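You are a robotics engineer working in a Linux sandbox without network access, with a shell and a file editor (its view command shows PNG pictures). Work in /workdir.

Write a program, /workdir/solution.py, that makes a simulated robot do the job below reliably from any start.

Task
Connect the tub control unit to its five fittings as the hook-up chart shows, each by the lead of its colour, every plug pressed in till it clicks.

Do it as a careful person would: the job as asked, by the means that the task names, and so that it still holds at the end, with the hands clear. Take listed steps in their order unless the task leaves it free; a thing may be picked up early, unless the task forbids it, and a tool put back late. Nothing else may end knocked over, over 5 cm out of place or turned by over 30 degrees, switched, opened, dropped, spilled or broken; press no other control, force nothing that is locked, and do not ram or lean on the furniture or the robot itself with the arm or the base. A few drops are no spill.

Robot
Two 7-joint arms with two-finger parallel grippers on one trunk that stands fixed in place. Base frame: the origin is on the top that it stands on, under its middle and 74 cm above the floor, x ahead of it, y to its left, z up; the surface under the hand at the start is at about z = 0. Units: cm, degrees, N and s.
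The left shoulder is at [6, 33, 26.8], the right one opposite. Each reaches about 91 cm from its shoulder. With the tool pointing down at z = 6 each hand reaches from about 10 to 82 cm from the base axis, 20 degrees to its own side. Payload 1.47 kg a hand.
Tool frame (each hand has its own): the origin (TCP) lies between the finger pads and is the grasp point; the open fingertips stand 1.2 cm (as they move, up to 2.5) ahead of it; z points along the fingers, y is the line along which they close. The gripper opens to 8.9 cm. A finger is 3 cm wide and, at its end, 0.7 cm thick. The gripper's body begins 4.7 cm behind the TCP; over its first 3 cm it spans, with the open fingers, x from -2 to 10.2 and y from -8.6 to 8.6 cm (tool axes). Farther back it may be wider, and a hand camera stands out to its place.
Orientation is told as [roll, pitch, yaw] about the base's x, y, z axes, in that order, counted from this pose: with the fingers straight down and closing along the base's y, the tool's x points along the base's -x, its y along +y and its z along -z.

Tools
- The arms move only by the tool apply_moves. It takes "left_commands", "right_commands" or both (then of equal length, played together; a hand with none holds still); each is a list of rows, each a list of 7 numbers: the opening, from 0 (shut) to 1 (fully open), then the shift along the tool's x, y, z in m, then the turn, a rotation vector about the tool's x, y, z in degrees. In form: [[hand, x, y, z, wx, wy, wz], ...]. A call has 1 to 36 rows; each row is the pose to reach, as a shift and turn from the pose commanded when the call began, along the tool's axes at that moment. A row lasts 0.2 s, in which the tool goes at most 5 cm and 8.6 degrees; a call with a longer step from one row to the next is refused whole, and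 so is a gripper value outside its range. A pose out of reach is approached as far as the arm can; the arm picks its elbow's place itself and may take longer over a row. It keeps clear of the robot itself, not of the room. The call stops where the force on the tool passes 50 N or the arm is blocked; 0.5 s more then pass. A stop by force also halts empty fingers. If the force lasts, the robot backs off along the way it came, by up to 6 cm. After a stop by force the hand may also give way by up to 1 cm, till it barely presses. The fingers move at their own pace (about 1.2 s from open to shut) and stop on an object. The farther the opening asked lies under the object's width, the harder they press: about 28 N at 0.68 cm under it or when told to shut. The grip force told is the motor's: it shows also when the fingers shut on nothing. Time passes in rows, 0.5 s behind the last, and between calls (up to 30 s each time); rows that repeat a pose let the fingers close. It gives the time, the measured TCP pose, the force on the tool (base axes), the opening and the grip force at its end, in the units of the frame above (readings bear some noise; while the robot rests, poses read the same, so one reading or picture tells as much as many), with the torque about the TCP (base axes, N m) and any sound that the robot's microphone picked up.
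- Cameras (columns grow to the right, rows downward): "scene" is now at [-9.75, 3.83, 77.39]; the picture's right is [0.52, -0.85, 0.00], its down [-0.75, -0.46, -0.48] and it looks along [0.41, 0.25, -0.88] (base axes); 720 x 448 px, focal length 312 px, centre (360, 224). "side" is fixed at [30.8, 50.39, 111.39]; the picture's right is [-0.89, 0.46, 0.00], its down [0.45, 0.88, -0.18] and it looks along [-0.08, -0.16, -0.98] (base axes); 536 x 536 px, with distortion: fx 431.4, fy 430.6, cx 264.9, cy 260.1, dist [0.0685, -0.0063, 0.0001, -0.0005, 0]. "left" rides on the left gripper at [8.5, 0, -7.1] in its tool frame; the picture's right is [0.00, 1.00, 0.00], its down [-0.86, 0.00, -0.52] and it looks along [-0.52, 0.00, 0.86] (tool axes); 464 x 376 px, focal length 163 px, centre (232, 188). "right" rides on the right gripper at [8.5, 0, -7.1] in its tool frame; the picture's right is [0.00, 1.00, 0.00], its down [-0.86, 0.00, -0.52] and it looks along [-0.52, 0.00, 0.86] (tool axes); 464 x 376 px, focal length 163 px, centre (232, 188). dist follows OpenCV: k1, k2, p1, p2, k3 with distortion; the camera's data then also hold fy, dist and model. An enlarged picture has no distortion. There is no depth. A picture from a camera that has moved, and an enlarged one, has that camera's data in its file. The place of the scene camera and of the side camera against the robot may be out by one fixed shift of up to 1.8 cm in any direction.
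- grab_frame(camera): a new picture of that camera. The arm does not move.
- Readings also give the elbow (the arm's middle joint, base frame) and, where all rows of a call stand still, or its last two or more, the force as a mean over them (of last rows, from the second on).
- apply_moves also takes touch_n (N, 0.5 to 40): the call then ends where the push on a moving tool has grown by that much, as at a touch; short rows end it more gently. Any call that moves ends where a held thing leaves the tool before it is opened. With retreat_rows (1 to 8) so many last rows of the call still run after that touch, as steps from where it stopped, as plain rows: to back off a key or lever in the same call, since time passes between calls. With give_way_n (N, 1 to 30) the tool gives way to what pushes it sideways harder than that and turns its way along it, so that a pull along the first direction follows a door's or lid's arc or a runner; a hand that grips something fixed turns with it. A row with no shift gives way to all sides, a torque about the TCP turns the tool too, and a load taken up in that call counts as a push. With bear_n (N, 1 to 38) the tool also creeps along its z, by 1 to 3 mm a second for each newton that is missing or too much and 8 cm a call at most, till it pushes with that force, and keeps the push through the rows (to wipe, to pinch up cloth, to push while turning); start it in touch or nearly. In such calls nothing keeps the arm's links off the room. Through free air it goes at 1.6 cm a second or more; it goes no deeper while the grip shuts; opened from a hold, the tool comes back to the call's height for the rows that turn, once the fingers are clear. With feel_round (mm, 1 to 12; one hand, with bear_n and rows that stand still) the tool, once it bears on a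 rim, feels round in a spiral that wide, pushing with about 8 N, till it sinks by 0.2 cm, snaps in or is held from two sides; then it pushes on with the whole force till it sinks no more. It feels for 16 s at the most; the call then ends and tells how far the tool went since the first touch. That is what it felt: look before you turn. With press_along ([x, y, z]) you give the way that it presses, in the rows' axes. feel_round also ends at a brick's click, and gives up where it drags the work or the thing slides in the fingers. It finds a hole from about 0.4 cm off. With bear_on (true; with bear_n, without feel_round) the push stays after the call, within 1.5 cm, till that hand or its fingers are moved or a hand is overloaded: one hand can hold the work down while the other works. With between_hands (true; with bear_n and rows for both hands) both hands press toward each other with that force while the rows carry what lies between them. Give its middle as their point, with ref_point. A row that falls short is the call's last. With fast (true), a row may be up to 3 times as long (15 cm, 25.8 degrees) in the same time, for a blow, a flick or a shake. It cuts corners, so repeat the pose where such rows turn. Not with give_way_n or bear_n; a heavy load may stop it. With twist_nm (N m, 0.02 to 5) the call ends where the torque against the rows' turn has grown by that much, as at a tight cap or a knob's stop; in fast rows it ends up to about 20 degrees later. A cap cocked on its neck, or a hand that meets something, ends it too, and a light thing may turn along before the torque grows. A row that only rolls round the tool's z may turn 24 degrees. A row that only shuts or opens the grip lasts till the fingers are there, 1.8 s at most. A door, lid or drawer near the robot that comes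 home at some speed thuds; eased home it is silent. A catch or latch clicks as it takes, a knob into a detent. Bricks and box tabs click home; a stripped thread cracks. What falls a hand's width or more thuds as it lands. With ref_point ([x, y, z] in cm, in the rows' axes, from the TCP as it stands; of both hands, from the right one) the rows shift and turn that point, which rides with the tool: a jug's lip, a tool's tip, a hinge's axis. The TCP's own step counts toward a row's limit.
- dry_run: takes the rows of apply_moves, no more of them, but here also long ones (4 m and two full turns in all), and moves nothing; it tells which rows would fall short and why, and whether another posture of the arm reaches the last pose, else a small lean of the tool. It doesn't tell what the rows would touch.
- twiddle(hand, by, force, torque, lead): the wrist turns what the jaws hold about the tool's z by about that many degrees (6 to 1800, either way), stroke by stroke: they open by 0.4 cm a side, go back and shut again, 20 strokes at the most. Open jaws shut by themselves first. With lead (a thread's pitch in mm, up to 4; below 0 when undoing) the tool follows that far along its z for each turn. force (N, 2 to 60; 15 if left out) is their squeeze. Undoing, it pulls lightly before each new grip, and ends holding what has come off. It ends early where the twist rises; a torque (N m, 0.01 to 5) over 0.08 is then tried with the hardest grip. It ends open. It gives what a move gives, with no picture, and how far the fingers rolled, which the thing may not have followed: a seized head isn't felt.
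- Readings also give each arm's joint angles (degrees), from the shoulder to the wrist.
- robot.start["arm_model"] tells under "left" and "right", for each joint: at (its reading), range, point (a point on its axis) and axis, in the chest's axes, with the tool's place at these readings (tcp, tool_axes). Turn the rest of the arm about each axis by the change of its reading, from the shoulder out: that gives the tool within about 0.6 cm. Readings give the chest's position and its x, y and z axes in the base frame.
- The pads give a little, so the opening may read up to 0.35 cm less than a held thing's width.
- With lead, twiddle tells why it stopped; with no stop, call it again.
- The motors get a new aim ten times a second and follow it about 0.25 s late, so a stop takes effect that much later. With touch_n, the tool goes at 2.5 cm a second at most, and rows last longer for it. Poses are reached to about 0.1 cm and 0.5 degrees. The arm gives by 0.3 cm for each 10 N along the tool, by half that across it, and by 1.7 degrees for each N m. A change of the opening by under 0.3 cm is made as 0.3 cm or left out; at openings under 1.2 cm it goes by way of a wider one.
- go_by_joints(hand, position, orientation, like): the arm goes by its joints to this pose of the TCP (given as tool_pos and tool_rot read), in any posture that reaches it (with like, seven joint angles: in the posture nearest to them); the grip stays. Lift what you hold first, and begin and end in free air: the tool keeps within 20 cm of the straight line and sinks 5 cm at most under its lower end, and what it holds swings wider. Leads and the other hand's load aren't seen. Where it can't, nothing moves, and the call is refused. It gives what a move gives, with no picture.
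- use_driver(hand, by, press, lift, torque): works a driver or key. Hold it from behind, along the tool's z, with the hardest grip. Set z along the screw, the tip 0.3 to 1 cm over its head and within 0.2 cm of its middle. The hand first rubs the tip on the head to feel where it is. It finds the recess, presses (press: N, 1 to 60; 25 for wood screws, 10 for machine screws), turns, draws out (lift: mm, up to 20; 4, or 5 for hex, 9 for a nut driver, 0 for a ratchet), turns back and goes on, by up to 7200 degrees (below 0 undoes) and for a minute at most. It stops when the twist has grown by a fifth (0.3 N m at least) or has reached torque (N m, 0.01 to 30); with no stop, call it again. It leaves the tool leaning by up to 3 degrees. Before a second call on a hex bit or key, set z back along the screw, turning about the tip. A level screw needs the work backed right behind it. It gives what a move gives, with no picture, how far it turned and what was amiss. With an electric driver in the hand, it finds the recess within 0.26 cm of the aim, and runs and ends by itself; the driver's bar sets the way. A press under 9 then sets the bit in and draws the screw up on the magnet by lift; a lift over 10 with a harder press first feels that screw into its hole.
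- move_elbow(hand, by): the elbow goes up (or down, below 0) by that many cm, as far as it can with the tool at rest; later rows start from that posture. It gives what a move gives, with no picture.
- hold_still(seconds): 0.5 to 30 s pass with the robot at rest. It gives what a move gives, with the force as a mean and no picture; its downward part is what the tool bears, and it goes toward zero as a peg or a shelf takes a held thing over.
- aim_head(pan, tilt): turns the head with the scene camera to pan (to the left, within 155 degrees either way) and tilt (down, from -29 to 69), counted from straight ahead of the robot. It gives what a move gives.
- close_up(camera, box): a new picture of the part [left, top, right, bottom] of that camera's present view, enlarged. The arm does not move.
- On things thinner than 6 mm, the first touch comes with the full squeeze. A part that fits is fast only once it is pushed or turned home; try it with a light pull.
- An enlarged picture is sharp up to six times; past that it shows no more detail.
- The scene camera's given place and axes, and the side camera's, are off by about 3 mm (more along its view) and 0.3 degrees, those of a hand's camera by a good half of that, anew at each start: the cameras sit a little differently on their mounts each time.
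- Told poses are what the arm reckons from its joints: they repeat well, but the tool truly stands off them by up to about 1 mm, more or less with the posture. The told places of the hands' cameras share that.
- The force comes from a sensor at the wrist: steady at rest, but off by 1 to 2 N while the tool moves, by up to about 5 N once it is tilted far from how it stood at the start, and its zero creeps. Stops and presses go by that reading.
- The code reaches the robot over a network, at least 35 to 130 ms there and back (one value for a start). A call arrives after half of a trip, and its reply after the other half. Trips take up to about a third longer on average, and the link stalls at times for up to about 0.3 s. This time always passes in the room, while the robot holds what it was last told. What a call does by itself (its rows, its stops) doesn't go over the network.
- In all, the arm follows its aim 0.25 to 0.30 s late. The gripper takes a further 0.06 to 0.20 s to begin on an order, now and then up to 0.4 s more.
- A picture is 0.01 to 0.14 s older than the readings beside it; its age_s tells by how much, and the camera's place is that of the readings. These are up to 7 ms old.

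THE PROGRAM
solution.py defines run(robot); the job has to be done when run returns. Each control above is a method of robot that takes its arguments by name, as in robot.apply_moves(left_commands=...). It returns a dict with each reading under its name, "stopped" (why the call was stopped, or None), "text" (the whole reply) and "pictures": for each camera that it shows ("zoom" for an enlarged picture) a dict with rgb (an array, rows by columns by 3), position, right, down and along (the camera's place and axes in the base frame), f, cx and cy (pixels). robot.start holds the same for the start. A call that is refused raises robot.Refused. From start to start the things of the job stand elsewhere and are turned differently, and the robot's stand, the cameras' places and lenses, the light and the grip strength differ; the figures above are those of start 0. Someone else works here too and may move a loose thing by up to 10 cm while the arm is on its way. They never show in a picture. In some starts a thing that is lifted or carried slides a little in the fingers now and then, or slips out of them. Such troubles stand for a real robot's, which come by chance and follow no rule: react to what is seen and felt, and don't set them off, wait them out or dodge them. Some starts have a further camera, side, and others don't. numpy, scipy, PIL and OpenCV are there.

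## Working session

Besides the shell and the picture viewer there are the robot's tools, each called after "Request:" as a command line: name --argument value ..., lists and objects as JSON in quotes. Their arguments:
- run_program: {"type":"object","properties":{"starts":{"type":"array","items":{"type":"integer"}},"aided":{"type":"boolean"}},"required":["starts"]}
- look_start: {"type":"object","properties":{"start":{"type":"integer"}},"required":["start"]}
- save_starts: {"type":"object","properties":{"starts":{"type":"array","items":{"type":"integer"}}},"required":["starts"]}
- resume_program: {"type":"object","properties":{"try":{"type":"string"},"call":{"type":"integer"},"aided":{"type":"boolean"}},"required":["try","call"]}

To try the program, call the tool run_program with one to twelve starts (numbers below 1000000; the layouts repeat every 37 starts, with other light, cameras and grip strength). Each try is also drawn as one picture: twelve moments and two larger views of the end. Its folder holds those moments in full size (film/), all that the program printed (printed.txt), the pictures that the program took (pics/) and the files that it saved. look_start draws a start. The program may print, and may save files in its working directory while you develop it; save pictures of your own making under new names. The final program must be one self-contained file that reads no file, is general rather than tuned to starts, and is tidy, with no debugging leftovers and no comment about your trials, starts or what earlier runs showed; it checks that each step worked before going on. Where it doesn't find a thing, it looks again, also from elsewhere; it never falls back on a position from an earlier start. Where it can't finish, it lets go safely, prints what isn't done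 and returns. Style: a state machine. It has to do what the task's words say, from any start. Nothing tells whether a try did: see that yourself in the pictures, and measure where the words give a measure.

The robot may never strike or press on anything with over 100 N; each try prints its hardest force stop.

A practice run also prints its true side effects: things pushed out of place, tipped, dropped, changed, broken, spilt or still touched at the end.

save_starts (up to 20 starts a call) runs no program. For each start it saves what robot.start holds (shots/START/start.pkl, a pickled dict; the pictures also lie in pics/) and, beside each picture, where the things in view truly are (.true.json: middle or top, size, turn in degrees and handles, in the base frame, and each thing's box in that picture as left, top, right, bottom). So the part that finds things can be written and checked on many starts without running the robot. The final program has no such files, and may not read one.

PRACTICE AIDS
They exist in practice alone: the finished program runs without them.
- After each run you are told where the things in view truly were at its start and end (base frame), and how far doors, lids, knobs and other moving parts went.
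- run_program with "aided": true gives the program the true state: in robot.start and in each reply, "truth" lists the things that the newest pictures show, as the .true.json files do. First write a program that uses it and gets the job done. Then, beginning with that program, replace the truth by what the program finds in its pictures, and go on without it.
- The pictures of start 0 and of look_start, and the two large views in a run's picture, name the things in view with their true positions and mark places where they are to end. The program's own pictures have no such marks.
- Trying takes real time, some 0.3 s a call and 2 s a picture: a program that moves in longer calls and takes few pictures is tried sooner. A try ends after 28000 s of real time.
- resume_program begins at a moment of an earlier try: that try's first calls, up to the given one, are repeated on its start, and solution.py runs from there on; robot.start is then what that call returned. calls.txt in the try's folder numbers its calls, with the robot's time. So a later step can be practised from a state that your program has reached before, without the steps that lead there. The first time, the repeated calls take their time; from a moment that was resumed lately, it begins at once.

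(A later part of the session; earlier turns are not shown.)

```bash
cd /workdir; cat dev/job.py
```

```text
import time
from contextlib import suppress
from body import *
from room import *

# ---------------------------------------------------------------- the job

# Each hand watches its side of the table from its post, and keeps out of the other's way at its park.
POST = {'left': upright([32, 62, 36], 90), 'right': upright([32, 2, 36], 90)}
PARK = {'left': upright([0, 76, 36], 90), 'right': upright([38, -35, 36], -20)}
BOARD_LOOKOUTS = (upright([30, 18, 35], 180), upright([36, 22, 42], 180), upright([28, 10, 40], 90))
CHART_LOOKOUTS = [viewpoint(lens, target, [1, 0, 0]) for lens, target in (
    ([35, 33, 55], [60, 30, 23]), ([30, 24, 52], [60, 18, 20]), ([30, 42, 52], [60, 42, 20]))]
LEAD_LOOKOUTS = [('left', POST['left']), ('right', POST['right']),
                 ('left', upright([50, 52, 36], 90)), ('right', upright([50, 12, 36], 90)),
                 ('right', upright([30, 24, 38], 90)), ('right', upright([38, -22, 36], 90)),
                 ('left', upright([12, 66, 36], 90))]

# Where a lead's free plug is let hang for each hand to take, where that hand waits, and the side that it comes from.
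STATIONS = {'left': np.array([[38, -14, 16.5], [36, -16, 16.5], [35, -19, 16.5], [34, -22, 16.5]]),
            'right': np.array([[35, -7, 13.5], [33, -9, 12.5], [30, -11, 12]])}
WAITS = {'left': upright([30, 12, 38], 70), 'right': PARK['right']}
TAKES_FROM = {'left': 55, 'right': -45}
VIEWS_FROM = {'left': (95, 42), 'right': (-17, -73)}

# The side toward which the gripper leans at each socket, from the row's direction toward up the slope.
LEANS_TO = {1: 90, 2: 65, 3: 80, 4: 94, 5: 60, 'KEYPAD': 0, 'DRAIN': 30, 'LEVEL': 80, 'LIGHT': 75, 'HEAT': 35}
# In this order no plug stands where a hand needs room, and no cord sags over a port that a long pin has to reach.
ORDER = ('DRAIN', 'KEYPAD', 'HEAT', 'LEVEL', 'LIGHT')
SETBACKS_A_LEAD = 10
MOST_STEPS = 500


def working_hold(lean=40):
    """A plug's pose in the tool frame for plugging in: it leans toward the camera and stands out past the fingers."""
    axis = np.array([np.sin(np.radians(lean)), 0, np.cos(np.radians(lean))])
    point = np.array([0, 0, 0.9])
    front = point + (([1.5, 0, 2.5] - point) @ axis + 0.5) * axis
    return Pose(front, frame(axis, np.cross([0, 1, 0], axis)))


WORKING_HOLD = working_hold()
QUARTER_TURN = Pose([0, 0, 0], turn(UP, 90))


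def tool_for(front, axis, side, hold=WORKING_HOLD):
    """Tool pose that holds a plug there, with the gripper toward the given side of it."""
    return Pose(front, frame(axis, side)) * hold.inverse()


def level_tool(place, side):
    return tool_for(np.array(place, float), -UP, heading(side))


def way_out(tool, socket):
    """Two poses by which open fingers leave a plug that stands in its socket."""
    side = across(-tool.z, socket.z)
    return tool.shifted(1.0 * socket.z + 2 * side), tool.shifted(3.5 * socket.z + 4.5 * side)


class Hold:
    """How a plug sits in a hand: its pose in the tool frame, with y across the fingers."""

    def __init__(self, pose, narrow, meant_to_work=False):
        self.pose, self.narrow = pose, narrow
        self.tries_left = 2 if meant_to_work else 0

    def plug(self, tool):
        return tool * self.pose * QUARTER_TURN if self.narrow else tool * self.pose

    @property
    def working(self):
        """Whether the plug can be pressed in like this: gripped deep enough, with fingers and camera clear."""
        aside, _, ahead = WORKING_HOLD.local(middle_of(self.pose)) + UP * BODY / 2
        lean = np.degrees(np.arctan2(self.pose.z[0], self.pose.z[2]))
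        return self.tries_left > 0 and abs(aside) < 1.0 and -0.3 < ahead < 0.8 and 20 < lean < 47


def in_fingers(tool, plug):
    """A plug's pose in the tool frame, midway between the fingers."""
    inside = tool.inverse() * plug
    return Pose(inside.p * [1, 0, 1], frame(inside.z * [1, 0, 1], np.cross([0, 1, 0], inside.z)))


class Job:
    """A state machine: each state is a method that does one step and names the next state."""

    def __init__(self, robot):
        self.body = Body(robot)
        self.board = self.chart = None
        self.rows, self.todo = [], []       # the chart's rows (colour, port, fitting): all, and those still to do
        self.held = {}                      # hand: its hold on a plug of the present lead
        self.seated = {}                    # socket: the tool pose and the hold with which its plug clicked in
        self.tried_grips = []
        self.setbacks = self.twist = 0

    def run(self, state='survey'):
        for _ in range(MOST_STEPS):
            try:
                state = getattr(self, state)()
            except (Setback, self.body.robot.Refused) as trouble:
                print(f'Setback in "{state}": {trouble}')
                self.setbacks += 1
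                state = 'give_up' if state == 'recover' and self.setbacks > SETBACKS_A_LEAD else 'recover'
            if state == 'done':
                break
        self.report()

    def report(self):
        undone = [row for row in self.rows if not {*row[1:]} <= {*self.seated}]
        for colour, port, fitting in undone:
            print(f'Not done: the {colour} lead from port {port} to {fitting}.')
        if not undone:
            print('All five leads are plugged in.' if self.rows else 'Not done: the board or the chart was not made out.')

    colour = property(lambda self: self.todo[0][0])
    port = property(lambda self: self.todo[0][1])
    fitting = property(lambda self: self.todo[0][2])

    # ------------------------------------------------------------ states

    def survey(self):
        """Finds the board, and with its sockets the mounting errors of both hand cameras."""
        body, sightings = self.body, []
        body.move_both({'left': [POST['left']], 'right': [BOARD_LOOKOUTS[self.setbacks % 3]]})
        guess = search_board(body.look('right'))
        if guess is None:
            raise Setback('the board was not found')
        middle = board_pose(*guess).at([0, 5.4, 0])
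        views = {'right': (([0, 0, 0], None), ([2, -19, 32], [0, 1, 0]), ([0, -29, 20], [0, 1, 1])),
                 'left': (([4, 18, 32], [0, 1, 0]), ([12, 8, 30], [1, 0, 0]), ([8, -12, 30], [1, -1, 0]))}
        for hand in ('right', 'left'):
            for offset, side in views[hand]:
                if side:
                    body.move(hand, viewpoint(middle + offset, middle, side), settle=3)
                board = board_pose(*guess)
                points = socket_points(board)
                for group in ([0, 1, 2, 5, 6], [3, 4, 7, 8, 9]):
                    picture = body.look_at(hand, points[group], 12)
                    pixels = [(index, hole_pixel(picture, Pose(points[index], board.R))) for index in group]
                    sightings += [(hand, picture, index, pixel) for index, pixel in pixels if pixel is not None]
                if len(sightings) >= 4:
                    guess, mounts, misses = fit_board(guess, sightings)
            if hand == 'right':
                body.move(hand, upright([32, -20, 36], 90))
        if len(sightings) < 24 or np.median(misses) > 0.06:
            raise Setback('the sockets were not seen well enough')
        self.board, body.mount, self.setbacks = board_pose(*guess), mounts, 0
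        return 'read_chart'

    def read_chart(self):
        """Finds the chart, and reads which lead goes from which port to which fitting."""
        self.body.move('left', CHART_LOOKOUTS[self.setbacks % 3], settle=3)
        chart = locate_chart(self.body.look('left'))
        if chart is None:
            raise Setback('the chart was not found')
        rows = read_rows(self.body.look_at('left', grid(chart, 20, 10, 10), 2), chart)
        if rows is None:
            raise Setback('the chart could not be read')
        self.chart, self.rows, self.setbacks = chart, rows, 0
        self.todo = sorted(rows, key=lambda row: ORDER.index(row[2]))
        return 'choose'

    def choose(self):
        """Names the next step from what the hands hold and what is plugged in."""
        self.held = {hand: hold for hand, hold in self.held.items() if self.body.holds_plug(hand)}
        if not self.todo:
            return 'finish'
        if self.fitting in self.seated:
            return 'next_lead'
        if self.port in self.seated:
            return 'plug_fitting' if 'right' in self.held and self.held['right'].working else 'unplug'
        if len(self.held) < 2:
            return 'take' if self.held else 'pick'
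        return 'plug_port' if all(hold.working for hold in self.held.values()) else 'let_hang'

    def next_lead(self):
        self.todo.pop(0)
        self.tried_grips, self.setbacks, self.twist = [], 0, 0
        return 'choose'

    def pick(self):
        """Lifts the lead by one of its plugs, gripped from above."""
        body = self.body
        for hand in HANDS:
            self.go_to(hand, POST[hand])
        hand, plug, grip = self.find_grip()
        self.tried_grips.append(grip)
        body.grip[hand] = 3.5 / FULL_OPENING
        pictures = []
        aside = min((grip.y, -grip.y), key=lambda way: abs(grip.p[0] + 8 * way[0] - 30))
        for place in ([*(grip.p + 8 * aside)[:2], 25], [*grip.p[:2], max(grip.p[2] + 10, 15)]):
            body.move(hand, *([] if pictures else [Pose([*place[:2], 34], grip.R)]), Pose(place, grip.R), settle=3)
            pictures.append(body.look_at(hand, around(middle_of(plug), 3.0), 0))
        plug, quality = fit_plug(self.colour, pictures, plug, [0.6, 0.6, 0.6, 12, 12, 8])
        if quality < 0.7:
            raise Setback('the plug is not where it was')
        if middle_of(plug)[2] < RADIUS + 0.15:
            plug = plug_pose(middle_of(plug) * [1, 1, 0] + RADIUS * UP, plug.z * [1, 1, 0], plug.y * [1, 1, abs(plug.y[2]) > 0.7])
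        grip = min((option for _, option in self.grips(hand, plug)), key=lambda option: apart(option, grip), default=None)
        if grip is None:
            raise Setback('there is no room round the plug')
        body.move(hand, grip.shifted(3 * UP), step=3.0)
        if not body.attempt(hand, grip, step=1.0, touch_n=6) and apart(body.pose(hand), grip) > 0.7:
            raise Setback('the fingers met something on the way down')
        body.set_opening(hand, 0)
        if not body.holds_plug(hand):
            raise Setback('the fingers did not close on the plug')
        self.held[hand] = Hold(in_fingers(body.pose(hand), plug), self.is_narrow(hand))
        out = (grip.p - SHOULDER[hand]) * [1, 1, 0]
        top = SHOULDER[hand] * [1, 1, 0] + unit(out) * np.clip(np.linalg.norm(out), 28, 46) + 45 * UP
        body.move(hand, Pose([*grip.p[:2], 28], grip.R), upright(top, figures_of(grip)[5]), step=2.5, smooth=True)
        return 'choose'

    def take(self):
        """Lets the free plug hang at the station and takes it with the other hand, ready for plugging in."""
        body, (holder,) = self.body, self.held
        taker = OTHER[holder]
        self.hang(holder)
        plug = self.see_hanging(taker)
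        wanted = working_hold(44 if taker == 'right' and self.fitting == 'KEYPAD' else 40)
        body.grip[taker] = 5 / FULL_OPENING
        *near, grip = self.way_to_take(taker, plug, wanted)
        body.move(taker, *near)
        body.move(taker, grip, step=1.5, settle=3)
        body.set_opening(taker, 0)
        hold = Hold(wanted, self.is_narrow(taker), True)
        if not body.holds_plug(taker):
            raise self.turned(25, 'the fingers did not close on the plug')
        if taker == 'right' and hold.narrow:
            raise self.turned(70, 'the plug was taken by its narrow way')
        if not self.check_hold(taker, hold):
            raise self.turned(25, 'the plug does not sit right in the fingers')
        self.held[taker], self.twist = hold, 0
        return 'choose'

    def let_hang(self):
        """The hand with the unfit hold lets its plug down and lets go, to take it anew."""
        body = self.body
        giver = next(hand for hand, hold in self.held.items() if not hold.working)
        holder = OTHER[giver]
        if body.pose('left').p[1] > 15:
            body.move_both(self.line_up(self.socket(self.port).p[1]), step=3.0)
            body.move_both(self.line_up(7), step=3.0)
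        aside = heading(100 if giver == 'left' else -100)
        cord = -(body.pose(giver) * self.held[giver].pose).z
        astray = wrap(bearing(-aside) - bearing(cord)) * (cord[2] < 0.8)
        lowered = Pose(self.station(giver) + 12 * aside + 11 * UP,
                       turn(UP, astray - np.clip(astray, -45, 45)) @ body.pose(giver).R)
        middle = (self.station('left') + self.station('right')) / 2 + 14 * UP
        body.move_both({giver: [Pose(middle + 10 * aside + 3 * UP, lowered.R), lowered],
                        holder: [Pose(middle - 10 * aside - 3 * UP, body.pose(holder).R), self.hanger(holder)]},
                       step=2.5, swing=6.0)
        body.set_opening(giver, 5)
        del self.held[giver]
        body.move(giver, lowered.shifted(8 * aside + 5 * UP))
        body.raise_elbow(giver)
        body.rest(10)
        return 'choose'

    def plug_port(self):
        """Both hands carry the lead to the board, and the left one plugs it into its port."""
        body = self.body
        if body.pose('left').p[1] < 15:
            for y in (7, self.socket(self.port).p[1]):
                body.move_both(self.line_up(y), step=3.0)
                for hand in HANDS:
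                    body.raise_elbow(hand)
        body.move_both({'left': [self.above('left', self.port)], 'right': [self.beside(self.port)]}, step=3.0)
        if not self.check_hold('right', self.held['right']):
            raise Setback('the plug has slid in the right hand')
        self.plug_in('left', self.port)
        body.move('left', upright([30, 58, 38], 60))
        self.go_to('left', PARK['left'])
        return 'choose'

    def plug_fitting(self):
        """The right hand plugs its end in, coming over the top of the other cords."""
        body, above = self.body, self.above('right', self.fitting)
        start = body.pose('right')
        if apart(start, above) > 10:
            body.move('right', *(Pose([*(start.p + share * (above.p - start.p))[:2], 23.5], pose.R)
                                 for share, pose in ((0.3, start), (0.8, above))), step=3.0)
        body.move('right', above, step=3.0)
        self.plug_in('right', self.fitting)
        body.move('right', upright([36, 8, 37], -10))
        return 'choose'

    def unplug(self):
        """Takes the port's plug out again, as the lead's other end can only be taken well when it hangs."""
        body, socket = self.body, self.socket(self.port)
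        grip, hold = self.seated[self.port]
        if 'right' in self.held:
            tool, beside = body.pose('right'), self.beside(self.port)
            body.move('right', *(Pose([*pose.p[:2], 24], pose.R) for pose in (tool, beside)), beside, step=3.0)
        else:
            self.go_to('right', PARK['right'])
< truncated lines 298-380 >
...e(hand), pose) > 1:
            sign = 1 if hand == 'right' else -1
            body.assume(hand, pose, [sign * out, -15, 0, 110, 0, 85, -sign * wrap(bearing(pose.x) - out)])
        if body.grip[hand] < 1:
            body.set_opening(hand, FULL_OPENING)

    def solids(self):
        return board_solids(self.board) + [chart_solid(self.chart)]

    def lying_plugs(self, picture):
        """The plugs of the present lead that a picture shows on the table or on the board."""
        mask, found = colour_mask(picture, self.colour), []
        table = Pose([*picture.pose.p[:2], RADIUS], np.eye(3))
        for score, middle, axis in spot_plugs(picture, mask, table, 36, 32, np.arange(0, 360, 12)):
            sight = np.linspace(middle + 0.5 * UP, picture.pose.p, 60)
            if distance_to(self.solids(), sight).min() > -0.5:
                found.append((score, plug_pose(middle, axis, np.cross(UP, axis))))
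        return found[:2]

    def grips(self, hand, plug):
        """The ways to grip a lying plug that keep clear of board and chart, each with its merit."""
        points, solids = gripper_points(3.5), self.solids()
        for camera_to_tip in (False, True):
            for lean in (0, 15, 30, 42, -15, -30, -42):
                grip = grip_from_above(plug, self.colour == FLAT, camera_to_tip, lean)
                outside = grip.at(points)
                room = distance_to(solids, outside[outside[:, 2] > middle_of(plug)[2] - 0.3]).min()
                roll = abs(wrap(figures_of(grip)[5] - bearing(grip.p - SHOULDER[hand])))
                if room > 0 and roll < 160 and outside[:, 2].min() > -0.3:
                    yield min(room, 2.0) - abs(lean) / 50 - max(roll - 100, 0) / 40, grip

    def find_grip(self):
        """Looks for the lead from one lookout after another. Gives the hand, the plug and the grip to use."""
        body = self.body
        for looker, lookout in LEAD_LOOKOUTS:
            self.go_to(looker, lookout)
            picture, options = body.look(looker), []
            for score, plug in self.lying_plugs(picture):
                hand = 'left' if plug.p[1] > 30 else 'right'
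                if hand == looker and score > 0.6:
                    score -= self.clutter(picture, plug)
                    options += [(score + merit - sum(1 / (0.5 + apart(grip, old) / 5) for old in self.tried_grips),
                                 hand, plug, grip) for merit, grip in self.grips(hand, plug)]
            for _, hand, plug, grip in sorted(options, key=lambda option: -option[0])[:8]:
                if body.can_reach(hand, Pose([*grip.p[:2], 34], grip.R), grip):
                    return hand, plug, grip
            self.go_to(looker, POST[looker])
        raise Setback(f'no {self.colour} plug was found within reach')

    def clutter(self, picture, plug):
        """How much of other leads lies where the fingers would go."""
        points = grid(Pose(middle_of(plug), frame(UP, plug.z)), 1.8, 2.6, 0.1)
        others = sum(colour_mask(picture, colour) for colour in SHADES if colour != self.colour)
        return picture.sample(others.astype(np.float32), points).sum() * 0.1 ** 2 * 2

    def is_narrow(self, hand):
        return self.colour == FLAT and self.body.opening(hand) < 1.6

    # ------------------------------------------------------------ changing holds

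    def station(self, taker):
        """The first of a hand's stations round which it has room beside the chart."""
        points = gripper_points(FULL_OPENING)

        def room(station):
            tools = [level_tool(station + [2, 2, -4], side) for side in VIEWS_FROM[taker]]
            return min(distance_to([chart_solid(self.chart)], tool.shifted(-back * tool.z).at(points)).min()
                       for tool in tools for back in (0, 7, 14))
        return next((station for station in STATIONS[taker] if room(station) > 2), STATIONS[taker][-1])

    def hanger(self, hand):
        """The pose from which a hand's lead hangs with its free plug at the station, turned well for the other hand."""
        hold = self.held[hand]
        if hand == 'right':
            side = -35
        elif self.colour == FLAT:
            side = 45 if hold.narrow else -50
        else:
            side = 25 if hold.pose.z[0] > 0 else -50
        tool = upright([0, 0, 0], side + self.twist, 18)
        cord = -tool.R @ hold.pose.z
        return tool.shifted(self.station(OTHER[hand]) - 6.8 * unit(cord * [1, 1, 0]) + (31.5 - 4 * cord[2]) * UP)

    def hang(self, holder):
        """Brings the lead to the station, high over the board, while the other hand keeps away."""
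        body, goal = self.body, self.hanger(holder)
        taker, start = OTHER[holder], body.pose(holder)
        if apart(start, goal) < 2:
            return
        self.go_to(taker, WAITS[taker] if taker == 'right' or body.pose(taker).p[1] < 8 else POST[taker])
        way = [Pose([33, start.p[1], 48], start.R)] * int(start.p[2] < 35 and start.p[1] > 0)
        way += [upright([34, 55, 54], 30, 15)] * int(start.p[1] > 45) + [upright([35, 8, 54], -30, 15)] * int(start.p[1] > 15)
        body.move(holder, *way, goal, step=3.0, swing=6.0, smooth=True)
        self.go_to(taker, WAITS[taker])

    def turned(self, degrees, trouble):
        """A setback after which the lead is hung up turned a little differently."""
        self.twist = wrap(self.twist + degrees, 150)
        return Setback(trouble)

    def spot_hanging(self, taker, middle):
        """Where a hand's camera shows the hanging plug, about as far away as the place given: its middle and axis."""
        picture = self.body.look(taker)
        out = unit((picture.pose.p - middle) * [1, 1, 0])
        masks = [colour_mask(picture, self.colour, shade) for shade in range(len(SHADES[self.colour]))]
        planes = [Pose(middle + near * out, frame(out, np.cross(UP, out))) for near in (-4, 0, 4)]
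        spots = [spot for plane in planes for mask in masks
                 for spot in spot_plugs(picture, mask, plane, 11, 10, np.arange(-130, -49, 10))]
        if not spots:
            raise self.turned(25, 'the hanging plug was not seen')
        return max(spots, key=lambda spot: spot[0])[1:]

    def still_view(self, taker, middle):
        """An enlarged picture of the hanging plug once it has stopped swinging, with its middle and axis."""
        for _ in range(6):
            seen, axis = self.spot_hanging(taker, middle)
            places = []
            for _ in range(3):
                picture = self.body.look_at(taker, [seen + 4 * UP, seen - 4 * UP])
                points = grid(Pose(seen, picture.pose.R), 2.2, 2.6, 0.03)
                weights = picture.sample(colour_mask(picture, self.colour).astype(np.float32), points)
                places.append(np.tensordot(weights, points - seen, 2) / (weights.sum() + 1))
                time.sleep(0.15)
            if np.linalg.norm(np.ptp(places, axis=0)) < 0.08:
                return picture, seen, axis
            self.body.rest(5)
        raise Setback('the hanging plug did not come to rest')

    def see_hanging(self, taker):
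        """The pose of the hanging plug, from two sides."""
        body, holder = self.body, OTHER[taker]
        middle, pictures, rays = self.station(taker), [], []
        body.grip[taker] = 1.0
        for side, back in zip(VIEWS_FROM[taker], (16, 13)):
            tool = level_tool(middle - UP * BODY / 2, side)
            body.move(taker, tool.shifted(-back * tool.z), settle=4)
            picture, middle, axis = self.still_view(taker, middle)
            rays.append((picture.pose.p, unit(middle - picture.pose.p)))
            pictures.append(picture)
        middle = crossing(*rays)
        wide = bearing(body.pose(holder).y) + 90 * self.held[holder].narrow
        fits = [fit_plug(self.colour, pictures, plug_pose(middle, axis, heading(wide + roll)), [1, 1, 1, 25, 25, 20])
                for roll in ((0, -30, 30) if self.colour == FLAT else (0,))]
        plug, quality = max(fits, key=lambda fit: fit[1] - abs(wrap(bearing(fit[0].y) - wide, 180)) / 1500)
        if quality < 0.8:
            raise self.turned(25, 'the hanging plug was not seen well enough')
        return plug

    def way_to_take(self, taker, plug, wanted):
        """The poses by which a hand comes to the hanging plug.

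        It avoids the side to which the tip points: the cord bends back over that side, and the gripper would push it.
        """
        usual = TAKES_FROM[taker]
        sides = [plug.x, -plug.x, plug.y, -plug.y] if self.colour == FLAT else [
            across(heading(usual + off), plug.z) for off in range(-45, 46, 15)]
        sides = [side for side in sides if abs(wrap(bearing(side) - usual)) < 58]
        for side in sorted(sides, key=lambda side: (wrap(bearing(side) - usual) / 45) ** 2 + max(14 * side[2] - 1, 0) ** 2):
            if side[2] > 0.2 and self.twist == 0 and (self.colour != FLAT or taker == 'left'):
                break
            grip = tool_for(plug.p, plug.z, side, wanted)
            way = [grip.shifted(4 * side - 6 * grip.z), grip.shifted(4 * side), grip]
            if self.body.can_reach(taker, *way):
                return way
        raise self.turned(45 * np.sign(wrap(bearing(plug.z) - usual)), 'the plug hangs awkwardly')

    def check_hold(self, hand, hold, doubtful=False):
        """Corrects a hold by what the hand's camera shows, and tells whether it will do for plugging in.

        One view tells well how far the plug has slid along itself, but its depth and its lean only roughly.
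        """
        tool = self.body.pose(hand)
        expected = hold.plug(tool)
        picture = self.body.look_at(hand, expected.at([[0, 0, 2.5], [0, 0, -5.5]]), 10)
        leeway = [0.01, 0.8, 0.8, 8, 0.1, 0.1] if hold.narrow else [0.8, 0.01, 0.8, 0.1, 8, 0.1]
        fits = [fit_plug(self.colour, [picture], expected.shifted(ahead * expected.z), leeway) for ahead in (0, -1, 1)]
        plug, quality = max(fits, key=lambda fit: fit[1] - apart(fit[0], expected) / 60)
        seen = in_fingers(tool, plug)
        aside, _, ahead = hold.pose.local(middle_of(seen)) + UP * BODY / 2
        if quality < 0.6 or not self.body.holds_plug(hand):
            hold.tries_left = 0
        elif doubtful or abs(aside) > 0.85 or angle(seen.z, hold.pose.z) > 14:
            hold.pose = seen
        elif abs(ahead) > 0.25:
            hold.pose = hold.pose.shifted(ahead * hold.pose.z)
        return hold.working

    # ------------------------------------------------------------ plugging in

    def socket(self, name):
        return Pose(self.board.at([*SOCKETS[name], 0]), self.board.R)

    def over(self, hand, name, height):
        """The tool pose that holds a hand's plug with its front face that high over a socket."""
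        socket, lean = self.socket(name), LEANS_TO[name]
        if self.colour == FLAT and self.held[hand].narrow != (lean == 90):
            lean += 90
        return tool_for(socket.at([0, 0, height]), -socket.z, socket.R @ heading(lean), self.held[hand].pose)

    def above(self, hand, name):
        """The tool pose from which a plug comes down to a socket; half upright, it keeps the wrist off the shoulder."""
        hold, socket = self.held[hand].pose, self.socket(name)
        side, up = (self.over(hand, name, 0) * hold).x, unit(socket.z + UP)
        return tool_for(socket.p + (PIN[self.colour] + 6) * up, -up, side, hold)

    def beside(self, port):
        """Where the right hand waits with its end of the lead while the left one is at a port."""
        x, y, _ = self.socket(port).p
        return level_tool([x, y - 16, 19], -60)

    def line_up(self, y):
        """Ways to where both hands hold the lead between them, high enough to pass over the board."""
        return {'left': [level_tool([34, y - 2, 26], 15)], 'right': [level_tool([36, y - 21, 26], -55)]}

    def plug_in(self, hand, name):
        """Finds the hole, presses the plug in till it clicks, and lets go."""
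        body, socket, hold, pin = self.body, self.socket(name), self.held[hand], PIN[self.colour]

        def height():
            return socket.local(hold.plug(body.pose(hand)).p)[2]

        def push():
            return (body.force(hand) - at_rest) @ socket.R

        if not self.check_hold(hand, hold):
            raise Setback('the plug has slid in the fingers')
        # A sweep to and fro just over the socket sheds any cord that has got under the plug.
        hover = self.over(hand, name, pin + 0.9)
        side = across(-hover.z, socket.z)
        body.attempt(hand, hover.shifted(2.2 * side), hover.shifted(-1.0 * side), step=1.5)
        body.move(hand, hover, settle=3)
        body.move(hand, self.over(hand, name, pin + 0.6), settle=4)
        at_rest, body.sounds = body.force(hand), []
        body.attempt(hand, self.over(hand, name, 0.4), step=0.25, touch_n=4)
        body.rest(0.5)
        for rim, patience in ((pin - 0.2, 14), (pin - 0.35, 22)):
            if height() > rim and not body.sounds:
                body.nudge(hand, np.zeros(3), 10, bear_n=8, feel_round=6, press_along=[float(v) for v in hold.pose.z])
                body.rest(0.5)
            while not body.sounds and height() > -0.6 and push()[2] < (patience if height() > pin - 0.35 else 40):
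                stride = 0.35 if 1.0 < height() < pin - 0.35 else 0.2
                body.nudge(hand, socket.R @ [*np.clip(0.022 * push()[:2], -0.15, 0.15), -stride])
        clicked = bool(body.sounds)
        for _ in range(4):
            if push()[2] > 5:
                body.nudge(hand, socket.R @ (push() * [0.015, 0.015, 0.025]))
        high = self.above(hand, name)
        if not clicked:
            body.attempt(hand, body.pose(hand).shifted((pin + 1.5 - height()) * socket.z), step=0.5)
            body.move(hand, high, step=2.0)
            hold.tries_left -= 1
            self.check_hold(hand, hold, doubtful=True)
            raise Setback('the plug did not click')
        self.seated[name] = (body.pose(hand), self.held.pop(hand))
        body.set_opening(hand, 2.8)
        near, clear = way_out(body.pose(hand), socket)
        self.draw_back(hand, near, clear, Pose([*clear.p[:2], 30], high.R))

    def draw_back(self, hand, *way):
        """Draws a hand back gently from among the cords. If one catches on camera or fingers, it slips out of the loop."""
        body = self.body
        for _ in range(5):
            body.attempt(hand, *way, step=1.5, touch_n=6)
            if not body.state['stopped']:
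                return
            tool, pull = body.pose(hand), body.force(hand)
            slack = tool.shifted(2 * unit(pull * [1, 1, 0]))
            out = -tool.x if abs(pull @ tool.z) > abs(pull @ tool.x) else -tool.z
            body.attempt(hand, slack, slack.shifted(7 * out), step=1.5, touch_n=10)
            way = [Pose([*body.pose(hand).p[:2], way[-1].p[2]], way[-1].R)]
        raise Setback('a cord has caught on the hand')
```

```bash
cd /workdir; sed -n 285,385p dev/job.py
```

```text
        self.plug_in('right', self.fitting)
        body.move('right', upright([36, 8, 37], -10))
        return 'choose'

    def unplug(self):
        """Takes the port's plug out again, as the lead's other end can only be taken well when it hangs."""
        body, socket = self.body, self.socket(self.port)
        grip, hold = self.seated[self.port]
        if 'right' in self.held:
            tool, beside = body.pose('right'), self.beside(self.port)
            body.move('right', *(Pose([*pose.p[:2], 24], pose.R) for pose in (tool, beside)), beside, step=3.0)
        else:
            self.go_to('right', PARK['right'])
        self.go_to('left', POST['left'])
        near, clear = way_out(grip, socket)
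        body.grip['left'] = 2.8 / FULL_OPENING
        body.move('left', upright([32, 50, 40], 30), *self.line_up(socket.p[1])['left'])
        body.raise_elbow('left')
        body.move('left', clear.shifted(6 * UP), clear, step=2.5)
        body.attempt('left', near, grip.shifted(0.1 * socket.z), step=1.0, touch_n=10)
        body.set_opening('left', 0)
        if not body.holds_plug('left') or apart(body.pose('left'), grip) > 1.0:
            raise Setback('the fingers did not close on the plug')
        body.attempt('left', grip.shifted((PIN[self.colour] + 2.5) * socket.z), step=0.3)
        if not body.holds_plug('left'):
            raise Setback('the plug stayed in its socket')
        del self.seated[self.port]
        self.held['left'] = Hold(hold.pose, hold.narrow, True)
        body.move('left', self.above('left', self.port), step=2.0)
        self.check_hold('left', self.held['left'])
        return 'choose'

    def recover(self):
        """Brings the empty hands into free air. A lead that goes wrong time and again is laid down and begun anew."""
        self.held = {hand: hold for hand, hold in self.held.items() if self.body.holds_plug(hand)}
        for hand in HANDS:
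            if hand not in self.held:
                self.withdraw(hand)
        if self.setbacks >= SETBACKS_A_LEAD:
            return 'give_up'
        if self.setbacks == SETBACKS_A_LEAD // 2:
            self.lay_down()
        return 'choose' if self.chart else 'read_chart' if self.board else 'survey'

    def give_up(self):
        self.lay_down()
        return 'next_lead' if self.todo else 'done'

    def finish(self):
        for hand in HANDS:
            self.go_to(hand, POST[hand])
        return 'done'

    # ------------------------------------------------------------ getting clear

    def withdraw(self, hand):
        """Takes an empty hand away from the hanging lead, or up from the table or the board."""
        body, tool = self.body, self.body.pose(hand)
        if body.grip[hand] == 0:
            body.set_opening(hand, 3.5)
        if OTHER[hand] in self.held and tool.p[1] < 0 and tool.p[2] > 8:
            if np.linalg.norm(tool.p - self.station(hand)) < 10:
                body.attempt(hand, tool.shifted(8 * unit(tool.x * [1, 1, 0]) + 3 * UP), step=3.0)
        elif tool.p[2] < 25:
            back = tool.shifted(-4 * tool.z)
            self.draw_back(hand, back, Pose([*back.p[:2], 30], back.R))

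    def lay_down(self):
        """Lowers what the hands hold to the table, and lets go."""
        body = self.body
        if len(self.held) == 2:
            if body.pose('left').p[1] > 15:
                body.follow(self.line_up(self.socket(self.port).p[1]), step=3.0)
            body.follow(self.line_up(7), step=3.0)
            del self.held['left']
            body.set_opening('left', 5)
            body.attempt('left', WAITS['left'])
        for hand in list(self.held):
            if self.port in self.seated:
                high = self.beside(self.port).shifted(5 * UP)
                low = high.shifted([-2, 0, -19])
            else:
                with suppress(Setback):
                    self.hang(hand)
                high = body.pose(hand)
                low = upright([28, -14, 4], figures_of(high)[5])
            del self.held[hand]
            body.attempt(hand, high, low, step=2.5, touch_n=6)
            self.withdraw(hand)

    # ------------------------------------------------------------ picking up

    def go_to(self, hand, pose):
        """Takes an empty hand to an upright pose high up, with its elbow over its line from the shoulder."""
        body, out = self.body, bearing(pose.p - SHOULDER[hand])
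        if apart(body.pose(hand), pose) > 1:
            sign = 1 if hand == 'right' else -1
            body.assume(hand, pose, [sign * out, -15, 0, 110, 0, 85, -sign * wrap(bearing(pose.x) - out)])
        if body.grip[hand] < 1:
            body.set_opening(hand, FULL_OPENING)
```

```bash
cd /workdir; cat dev/body.py dev/harness.py dev/room.py
```

```text
from core import *

# ---------------------------------------------------------------- the robot


class Setback(Exception):
    """A step did not work out. The job goes on from what the hands then hold."""


class Body:
    """The robot's controls in terms of poses in the base frame."""

    def __init__(self, robot):
        self.robot, self.state, self.sounds = robot, robot.start, []
        self.grip = {hand: 1.0 for hand in HANDS}
        self.mount = {hand: np.zeros(6) for hand in HANDS}
        self.lens = {hand: robot.start['pictures'][hand] for hand in HANDS}
        self.camera = {hand: self.pose(hand).inverse() * Picture(self.lens[hand]).told for hand in HANDS}

    def do(self, control, **arguments):
        self.state = getattr(self.robot, control)(**arguments)
        self.sounds += [line for line in self.state['text'].splitlines() if line.startswith('heard')]

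    def pose(self, hand):
        turned = Rotation.from_euler('xyz', self.state[hand + '_tool_rot'], degrees=True)
        return Pose(self.state[hand + '_tool_pos'], turned.as_matrix() @ TOOL_DOWN)

    def joints(self, hand):
        return np.array(self.state[hand + '_joint angles'])

    def force(self, hand):
        return np.array(self.state.get(hand + '_mean force', self.state[hand + '_wrist_force']))

    def opening(self, hand):
        return self.state[hand + '_gripper_width']

    def holds_plug(self, hand):
        return self.grip[hand] == 0 and 1.25 < self.opening(hand) < 1.9

    def rest(self, seconds):
        self.do('hold_still', seconds=seconds)

    def raise_elbow(self, hand):
        self.do('move_elbow', hand=hand, by=25)

    def rows(self, hand, start, poses):
        return [[self.grip[hand], *map(float, start.local(pose.p) / 100),
                 *map(float, Rotation.from_matrix(start.R.T @ pose.R).as_rotvec(degrees=True))]
                for pose in poses]

    def track(self, ways, step, swing):
        """The figures of each hand, row by row, from where it is through its list of poses."""
        track = [np.array([figures_of(self.pose(hand)) for hand in ways])]
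        for goals in zip(*ways.values()):
            start = track[-1]
            leg = np.array([figures_toward(*args) for args in zip(ways, start, goals)]) - start
            turned = np.linalg.norm(leg[:, 3:5], axis=1) + np.abs(leg[:, 5])
            count = int(np.ceil(max(np.linalg.norm(leg[:, :3], axis=1).max() / step, turned.max() / swing, 0.5)))
            track += [start + leg * row / count for row in range(1, count + 1)]
        return np.array(track)

    def follow(self, ways, step=4.0, swing=8.0, settle=2, smooth=False, **options):
        """Takes each hand through its list of poses, all in step. False if it didn't get there.

        Smooth moves are averaged over the period of a hanging lead, so that it hardly swings.
        """
        track = self.track(ways, step, swing)
        calls = int(np.ceil((len(track) - 1) / min(24, 168 // swing)))
        for rows in np.array_split(np.arange(1, len(track)), calls):
            part = track[rows[0] - 1:rows[-1] + 1]
            if smooth:
                part = np.pad(part, ((7, 8), (0, 0), (0, 0)), 'edge')
                part = np.concatenate([part[:1], sliding_window_view(part, 9, 0) @ SWING_FILTER])
            part = np.pad(part, ((0, settle if rows[-1] == len(track) - 1 else 0), (0, 0), (0, 0)), 'edge')[:37]
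            poses = {hand: [pose_of(figures) for figures in part[:, k]] for k, hand in enumerate(ways)}
            self.do('apply_moves', **options, **{
                hand + '_commands': self.rows(hand, poses[hand][0], poses[hand][1:]) for hand in ways})
            if self.state['stopped']:
                return False
            if any(apart(self.pose(hand), poses[hand][-1]) > 1.0 for hand in ways):
                self.rest(0.5)
            if any(apart(self.pose(hand), poses[hand][-1]) > 1.5 for hand in ways):
                return False
        return True

    def attempt(self, hand, *poses, **options):
        return self.follow({hand: poses}, **options)

    def move_both(self, ways, **options):
        if not self.follow(ways, **options):
            raise Setback(self.state['stopped'] or 'a pose was out of reach')

    def move(self, hand, *poses, **options):
        self.move_both({hand: poses}, **options)

    def assume(self, hand, pose, posture):
        """Goes to a pose in free air by the joints, so that the arm's posture doesn't drift over time."""
        turned = Rotation.from_matrix(pose.R @ TOOL_DOWN.T).as_euler('xyz', degrees=True)
        try:
            self.do('go_by_joints', hand=hand, position=pose.p.tolist(), orientation=turned.tolist(), like=posture)
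        except self.robot.Refused:
            self.move(hand, pose)

    def can_reach(self, hand, *poses):
        way = [pose_of(figures) for figures in self.track({hand: poses}, 20.0, 30.0)[:, 0]]
        return 'fall short' not in self.robot.dry_run(**{hand + '_commands': self.rows(hand, way[0], way[1:])})['text']

    def nudge(self, hand, shift, rows=3, **options):
        """Shifts the pose that the hand is told to keep, whatever pushes it off that pose."""
        start = self.pose(hand)
        self.do('apply_moves', **options, **{hand + '_commands': self.rows(hand, start, [start.shifted(shift)] * rows)})

    def set_opening(self, hand, cm):
        self.grip[hand] = float(np.clip(cm / FULL_OPENING, 0, 1))
        self.nudge(hand, np.zeros(3), 2)

    def look(self, hand):
        return Picture(self.robot.grab_frame(camera=hand)['pictures'][hand], self.mount[hand])

    def look_at(self, hand, points, margin=6):
        """An enlarged picture of the part of a hand camera's view that holds these points."""
        view = Picture(self.lens[hand])
        view.pose = (self.pose(hand) * self.camera[hand]).nudged(self.mount[hand])
        size = view.size.astype(float)
        uv = view.project(np.reshape(points, (-1, 3)))
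        low, high = np.clip(uv.min(0) - margin, 0, size), np.clip(uv.max(0) + margin, 0, size)
        span = size * np.clip(((high - low) / size).max(), 1 / 6, 1)
        corner = np.clip((low + high - span) / 2, 0, size - span)
        box = [float(v) for v in (*corner, *(corner + span))]
        return Picture(self.robot.close_up(camera=hand, box=box)['pictures']['zoom'], self.mount[hand])
"""Practice harness: logs, checkpoints, overlays."""
import sys,pickle,time,os,traceback,re
import job
from job import *
from dbg import *
LAY=pickle.load(open('/workdir/dev/layouts.pkl','rb'))
class Proxy:
    def __init__(s,robot,n=0): s.__dict__.update(r=robot,n=n,Refused=robot.Refused,start=robot.start,log=open('log.txt','w'),last=None,truth=None)
    def __getattr__(s,name):
        f=getattr(s.r,name)
        def call(**kw):
            s.n+=1
            try: rep=f(**kw)
            except s.Refused as e:
                print(s.n,name,'REFUSED',e,file=s.log,flush=True); raise
            if rep.get('truth'): s.truth=rep['truth']
            line='%d %s'%(s.n,name)
            if 't' in rep and 'left_tool_pos' in rep:
                hs=[h for h in HANDS if h+'_commands' in kw or kw.get('hand')==h]
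                line+=' t%.1f'%rep['t']
                for h in hs:
                    line+=' | %s n%d p%s F%s w%.2f q%s'%(h[0],len(kw.get(h+'_commands',[])),np.round(rep[h+'_tool_pos'],2).tolist(),np.round(rep.get(h+'_mean force',rep[h+'_wrist_force']),1).tolist(),rep[h+'_gripper_width'],[round(x) for x in rep[h+'_joint angles']])
            ex=[l[:260] for l in extra(rep) if l.strip() and not l.startswith(('picture','Picture'))] if name not in('grab_frame','close_up','move_elbow') else []
            print(line,' '.join(ex).replace('\n',' '),file=s.log,flush=True)
            return rep
        return call
def vs_truth(P,colour,plug):
    if not P.truth: return ''
    T=[t for t in (P.truth if isinstance(P.truth,list) else P.truth['things']) if t['name']==colour+' plug']
    if not T: return ''
    c=plug.at([0,0,(PIN[colour]-4.2)/2]); t=min(T,key=lambda t:np.linalg.norm(c-t['centre']))
    return 'TRUE-mine %s yaw %s tilt %s (mine %.0f)'%(plug.local(t['centre'])-plug.local(c),t.get('yaw'),t.get('tilt'),angle(plug.z,-UP))
def setup(robot,resume=None):
    N=0
    if resume:
        st=pickle.load(open(resume,'rb')); N=st['n']
        robot.start['pictures']=st['body']['lens']
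    P=Proxy(robot,N); J=Job(P); state='survey'
    if resume:
        J.__dict__.update(st['job']); J.body.__dict__.update(st['body']); state=st['state']
        if 'left_tool_pos' in robot.start: J.body.state=robot.start
    D={'pics':[]}; T0=time.time()
    def say(*a): print('   #',*a,file=P.log,flush=True)
    J.__dict__['say']=say
    def checkpoint(state):
        b={k:v for k,v in J.body.__dict__.items() if k!='robot'}
        b['state']={k:v for k,v in b['state'].items() if k not in('pictures','truth')}
        os.makedirs('ck',exist_ok=True)
        pickle.dump(dict(n=P.n,state=state,body=b,job={k:v for k,v in J.__dict__.items() if k!='body' and not callable(v)}),open('ck/%d.pkl'%P.n,'wb'))
    def wrap_state(name):
        f=getattr(J,name)
        def g():
            checkpoint(name); say('[%d t%.0f r%.0f]'%(P.n,J.body.state['t'],time.time()-T0),name,J.todo[0][0] if J.todo else '')
            try: return f()
            except Setback as e:
                print('   # SETBACK',e,file=P.log,flush=True); raise
        J.__dict__[name]=g
    for name in STATES:
        if hasattr(J,name): wrap_state(name)
    fit0=job.fit_plug
    def fit(colour,pictures,guess,leeway,*a,**k):
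        plug,q=fit0(colour,pictures,guess,leeway,*a,**k)
        who=sys._getframe(1).f_code.co_name
        d=guess.inverse()*plug
        print('   # fit',len(D['pics']),who,colour,'q%.2f'%q,'mid',middle_of(plug),'ax',plug.z,'wide %.0f'%bearing(plug.y),'d',middle_of(d)+[0,0,1.5],Rotation.from_matrix(d.R).as_rotvec(degrees=True).round(0),vs_truth(P,colour,plug),file=P.log,flush=True)
        for p in pictures: D['pics'].append(('%d %s %.2f'%(P.n,who[:8],q),p,None,plug,colour,guess))
        return plug,q
    job.fit_plug=fit
    return J,P,D,state
STATES=['survey','read_chart','pick','take','let_hang','plug_port','plug_fitting','unplug','recover','finish','inspect','give_up']
def start_number():
    return int(re.search(r'start(\d+)',os.path.basename(os.getcwd())).group(1))
def true_chart(J,n=None):
    t=[t for t in LAY[(start_number() if n is None else n)%37] if t['name']=='hook-up chart']
    c,yaw=(t[0]['centre'],t[0]['yaw']) if t else ([60,30,13.4],-90)
    J.chart=chart_pose(*(np.array(c)+heading(yaw-90)*0.65)[:2],yaw)
    J.rows=J.todo=sorted([('blue',1,'KEYPAD'),('red',2,'DRAIN'),('green',3,'LEVEL'),('yellow',4,'LIGHT'),('orange',5,'HEAT')],key=lambda r:ORDER.index(r[2])); J.rows=list(J.rows)
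def seats(J,P):
    if not P.truth or J.board is None: return
    T=P.truth if isinstance(P.truth,list) else P.truth['things']; out=[]
    for colour,*names in J.rows:
        for name in names:
            S=Pose(board_pose(20.55,30,5.4,0).at([*SOCKETS[name],0]),J.board.R)
            d=[S.local(t['centre'])+[0,0,(PIN[colour]-4.2)/2] for t in T if t['name']==colour+' plug']
            d=min(d,key=np.linalg.norm) if d else None
            out.append('%s %s'%(name,'?' if d is None else '%.2f'%d[2] if np.hypot(*d[:2])<0.5 else 'OUT'))
    print('   # seats',', '.join(out),file=P.log,flush=True)
    if sys._getframe(1).f_code.co_name=='go': print('seats',', '.join(out))
def go(robot,resume=None,patch=None):
    J,P,D,state=setup(robot,resume)
    if patch: patch(J,P,D)
    try: J.run(state)
    except Exception: traceback.print_exc(file=sys.stdout)
    finally:
        seats(J,P); save('D',D); print('END n',P.n,'t',J.body.state['t'],'seated',list(J.seated))
from chart import *

# ---------------------------------------------------------------- keeping clear of things


def block(pose, low, high):
    """A box in a pose's axes as planes: outward normals, and their distances from the origin."""
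    normals = np.concatenate([pose.R.T, -pose.R.T])
    return normals, normals @ pose.p + np.concatenate([high, np.negative(low)])


def cut(*solids):
    return tuple(np.concatenate(part) for part in zip(*solids))


def distance_to(solids, points):
    return np.min([(points @ normals.T - limits).max(-1) for normals, limits in solids], 0)


def board_solids(board):
    """The slab, the control unit and the row of fittings, each filled in down to the table."""
    level = Pose(board.p, frame(UP, board.x))
    plan = block(level, [-20.7, -2.3, -50], [20.7, 19.2, 50])
    return [cut(plan, block(board, [-50, -50, -50], [50, 50, -3.2])),
            cut(plan, block(board, [-12.3, -2.5, -50], [12.3, 50, 0.2])),
            cut(plan, block(board, [-50, 8.5, -50], [50, 50, 0.6]))]


def chart_solid(chart):
    """The sheet and the room behind it."""
    level = Pose(chart.p, frame(UP, chart.x))
    return cut(block(chart, [-21.5, -50, -50], [21.5, 50, 0.5]), block(level, [-50, -8.7, -50], [50, 10, 13.3]))


def gripper_points(opening):
    """Points on the outside of a gripper with its camera, in the tool frame."""
    half = opening / 2
    boxes = [((-1.5, 1.5), half + 0.8, (1.0, 2.55)), ((-1.5, 1.5), half + 1.5, (-2.0, 1.0)),
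             ((-1.8, 1.8), half + 3.4, (-4.0, -2.0)), ((-1.8, 1.8), half + 5.3, (-7.0, -4.0)),
             ((-3.8, 3.8), 4.8, (-30.0, -6.0)), ((-5.5, 0.0), 3.5, (-12.0, -8.0)), ((3.6, 11.2), 2.2, (-12.0, -6.5))]
    return np.concatenate([np.stack(np.meshgrid(np.linspace(*x, 3), np.linspace(-y, y, 5), np.linspace(*z, 4)), -1)
                           .reshape(-1, 3) for x, y, z in boxes])


def grip_from_above(plug, flat, camera_to_tip, lean):
    """Tool pose for a lying plug. The gripper leans toward the cord; its fingertips clear what the plug lies on."""
    top = across(UP, plug.z)
    if flat:
        top = max((plug.x, -plug.x, plug.y, -plug.y), key=lambda face: face @ top)
    R = turn(np.cross(plug.z, top), lean) @ frame(-top, plug.z if camera_to_tip else -plug.z)
    corners = np.array([[-1.5, 0, 2.55], [1.5, 0, 2.55]]) @ R.T
    lowest = corners[np.argmin(corners @ top)] if lean else corners.mean(0)
    return Pose(middle_of(plug) - 0.6 * top - np.sign(lean) * 0.7 * plug.z - lowest, R)
```

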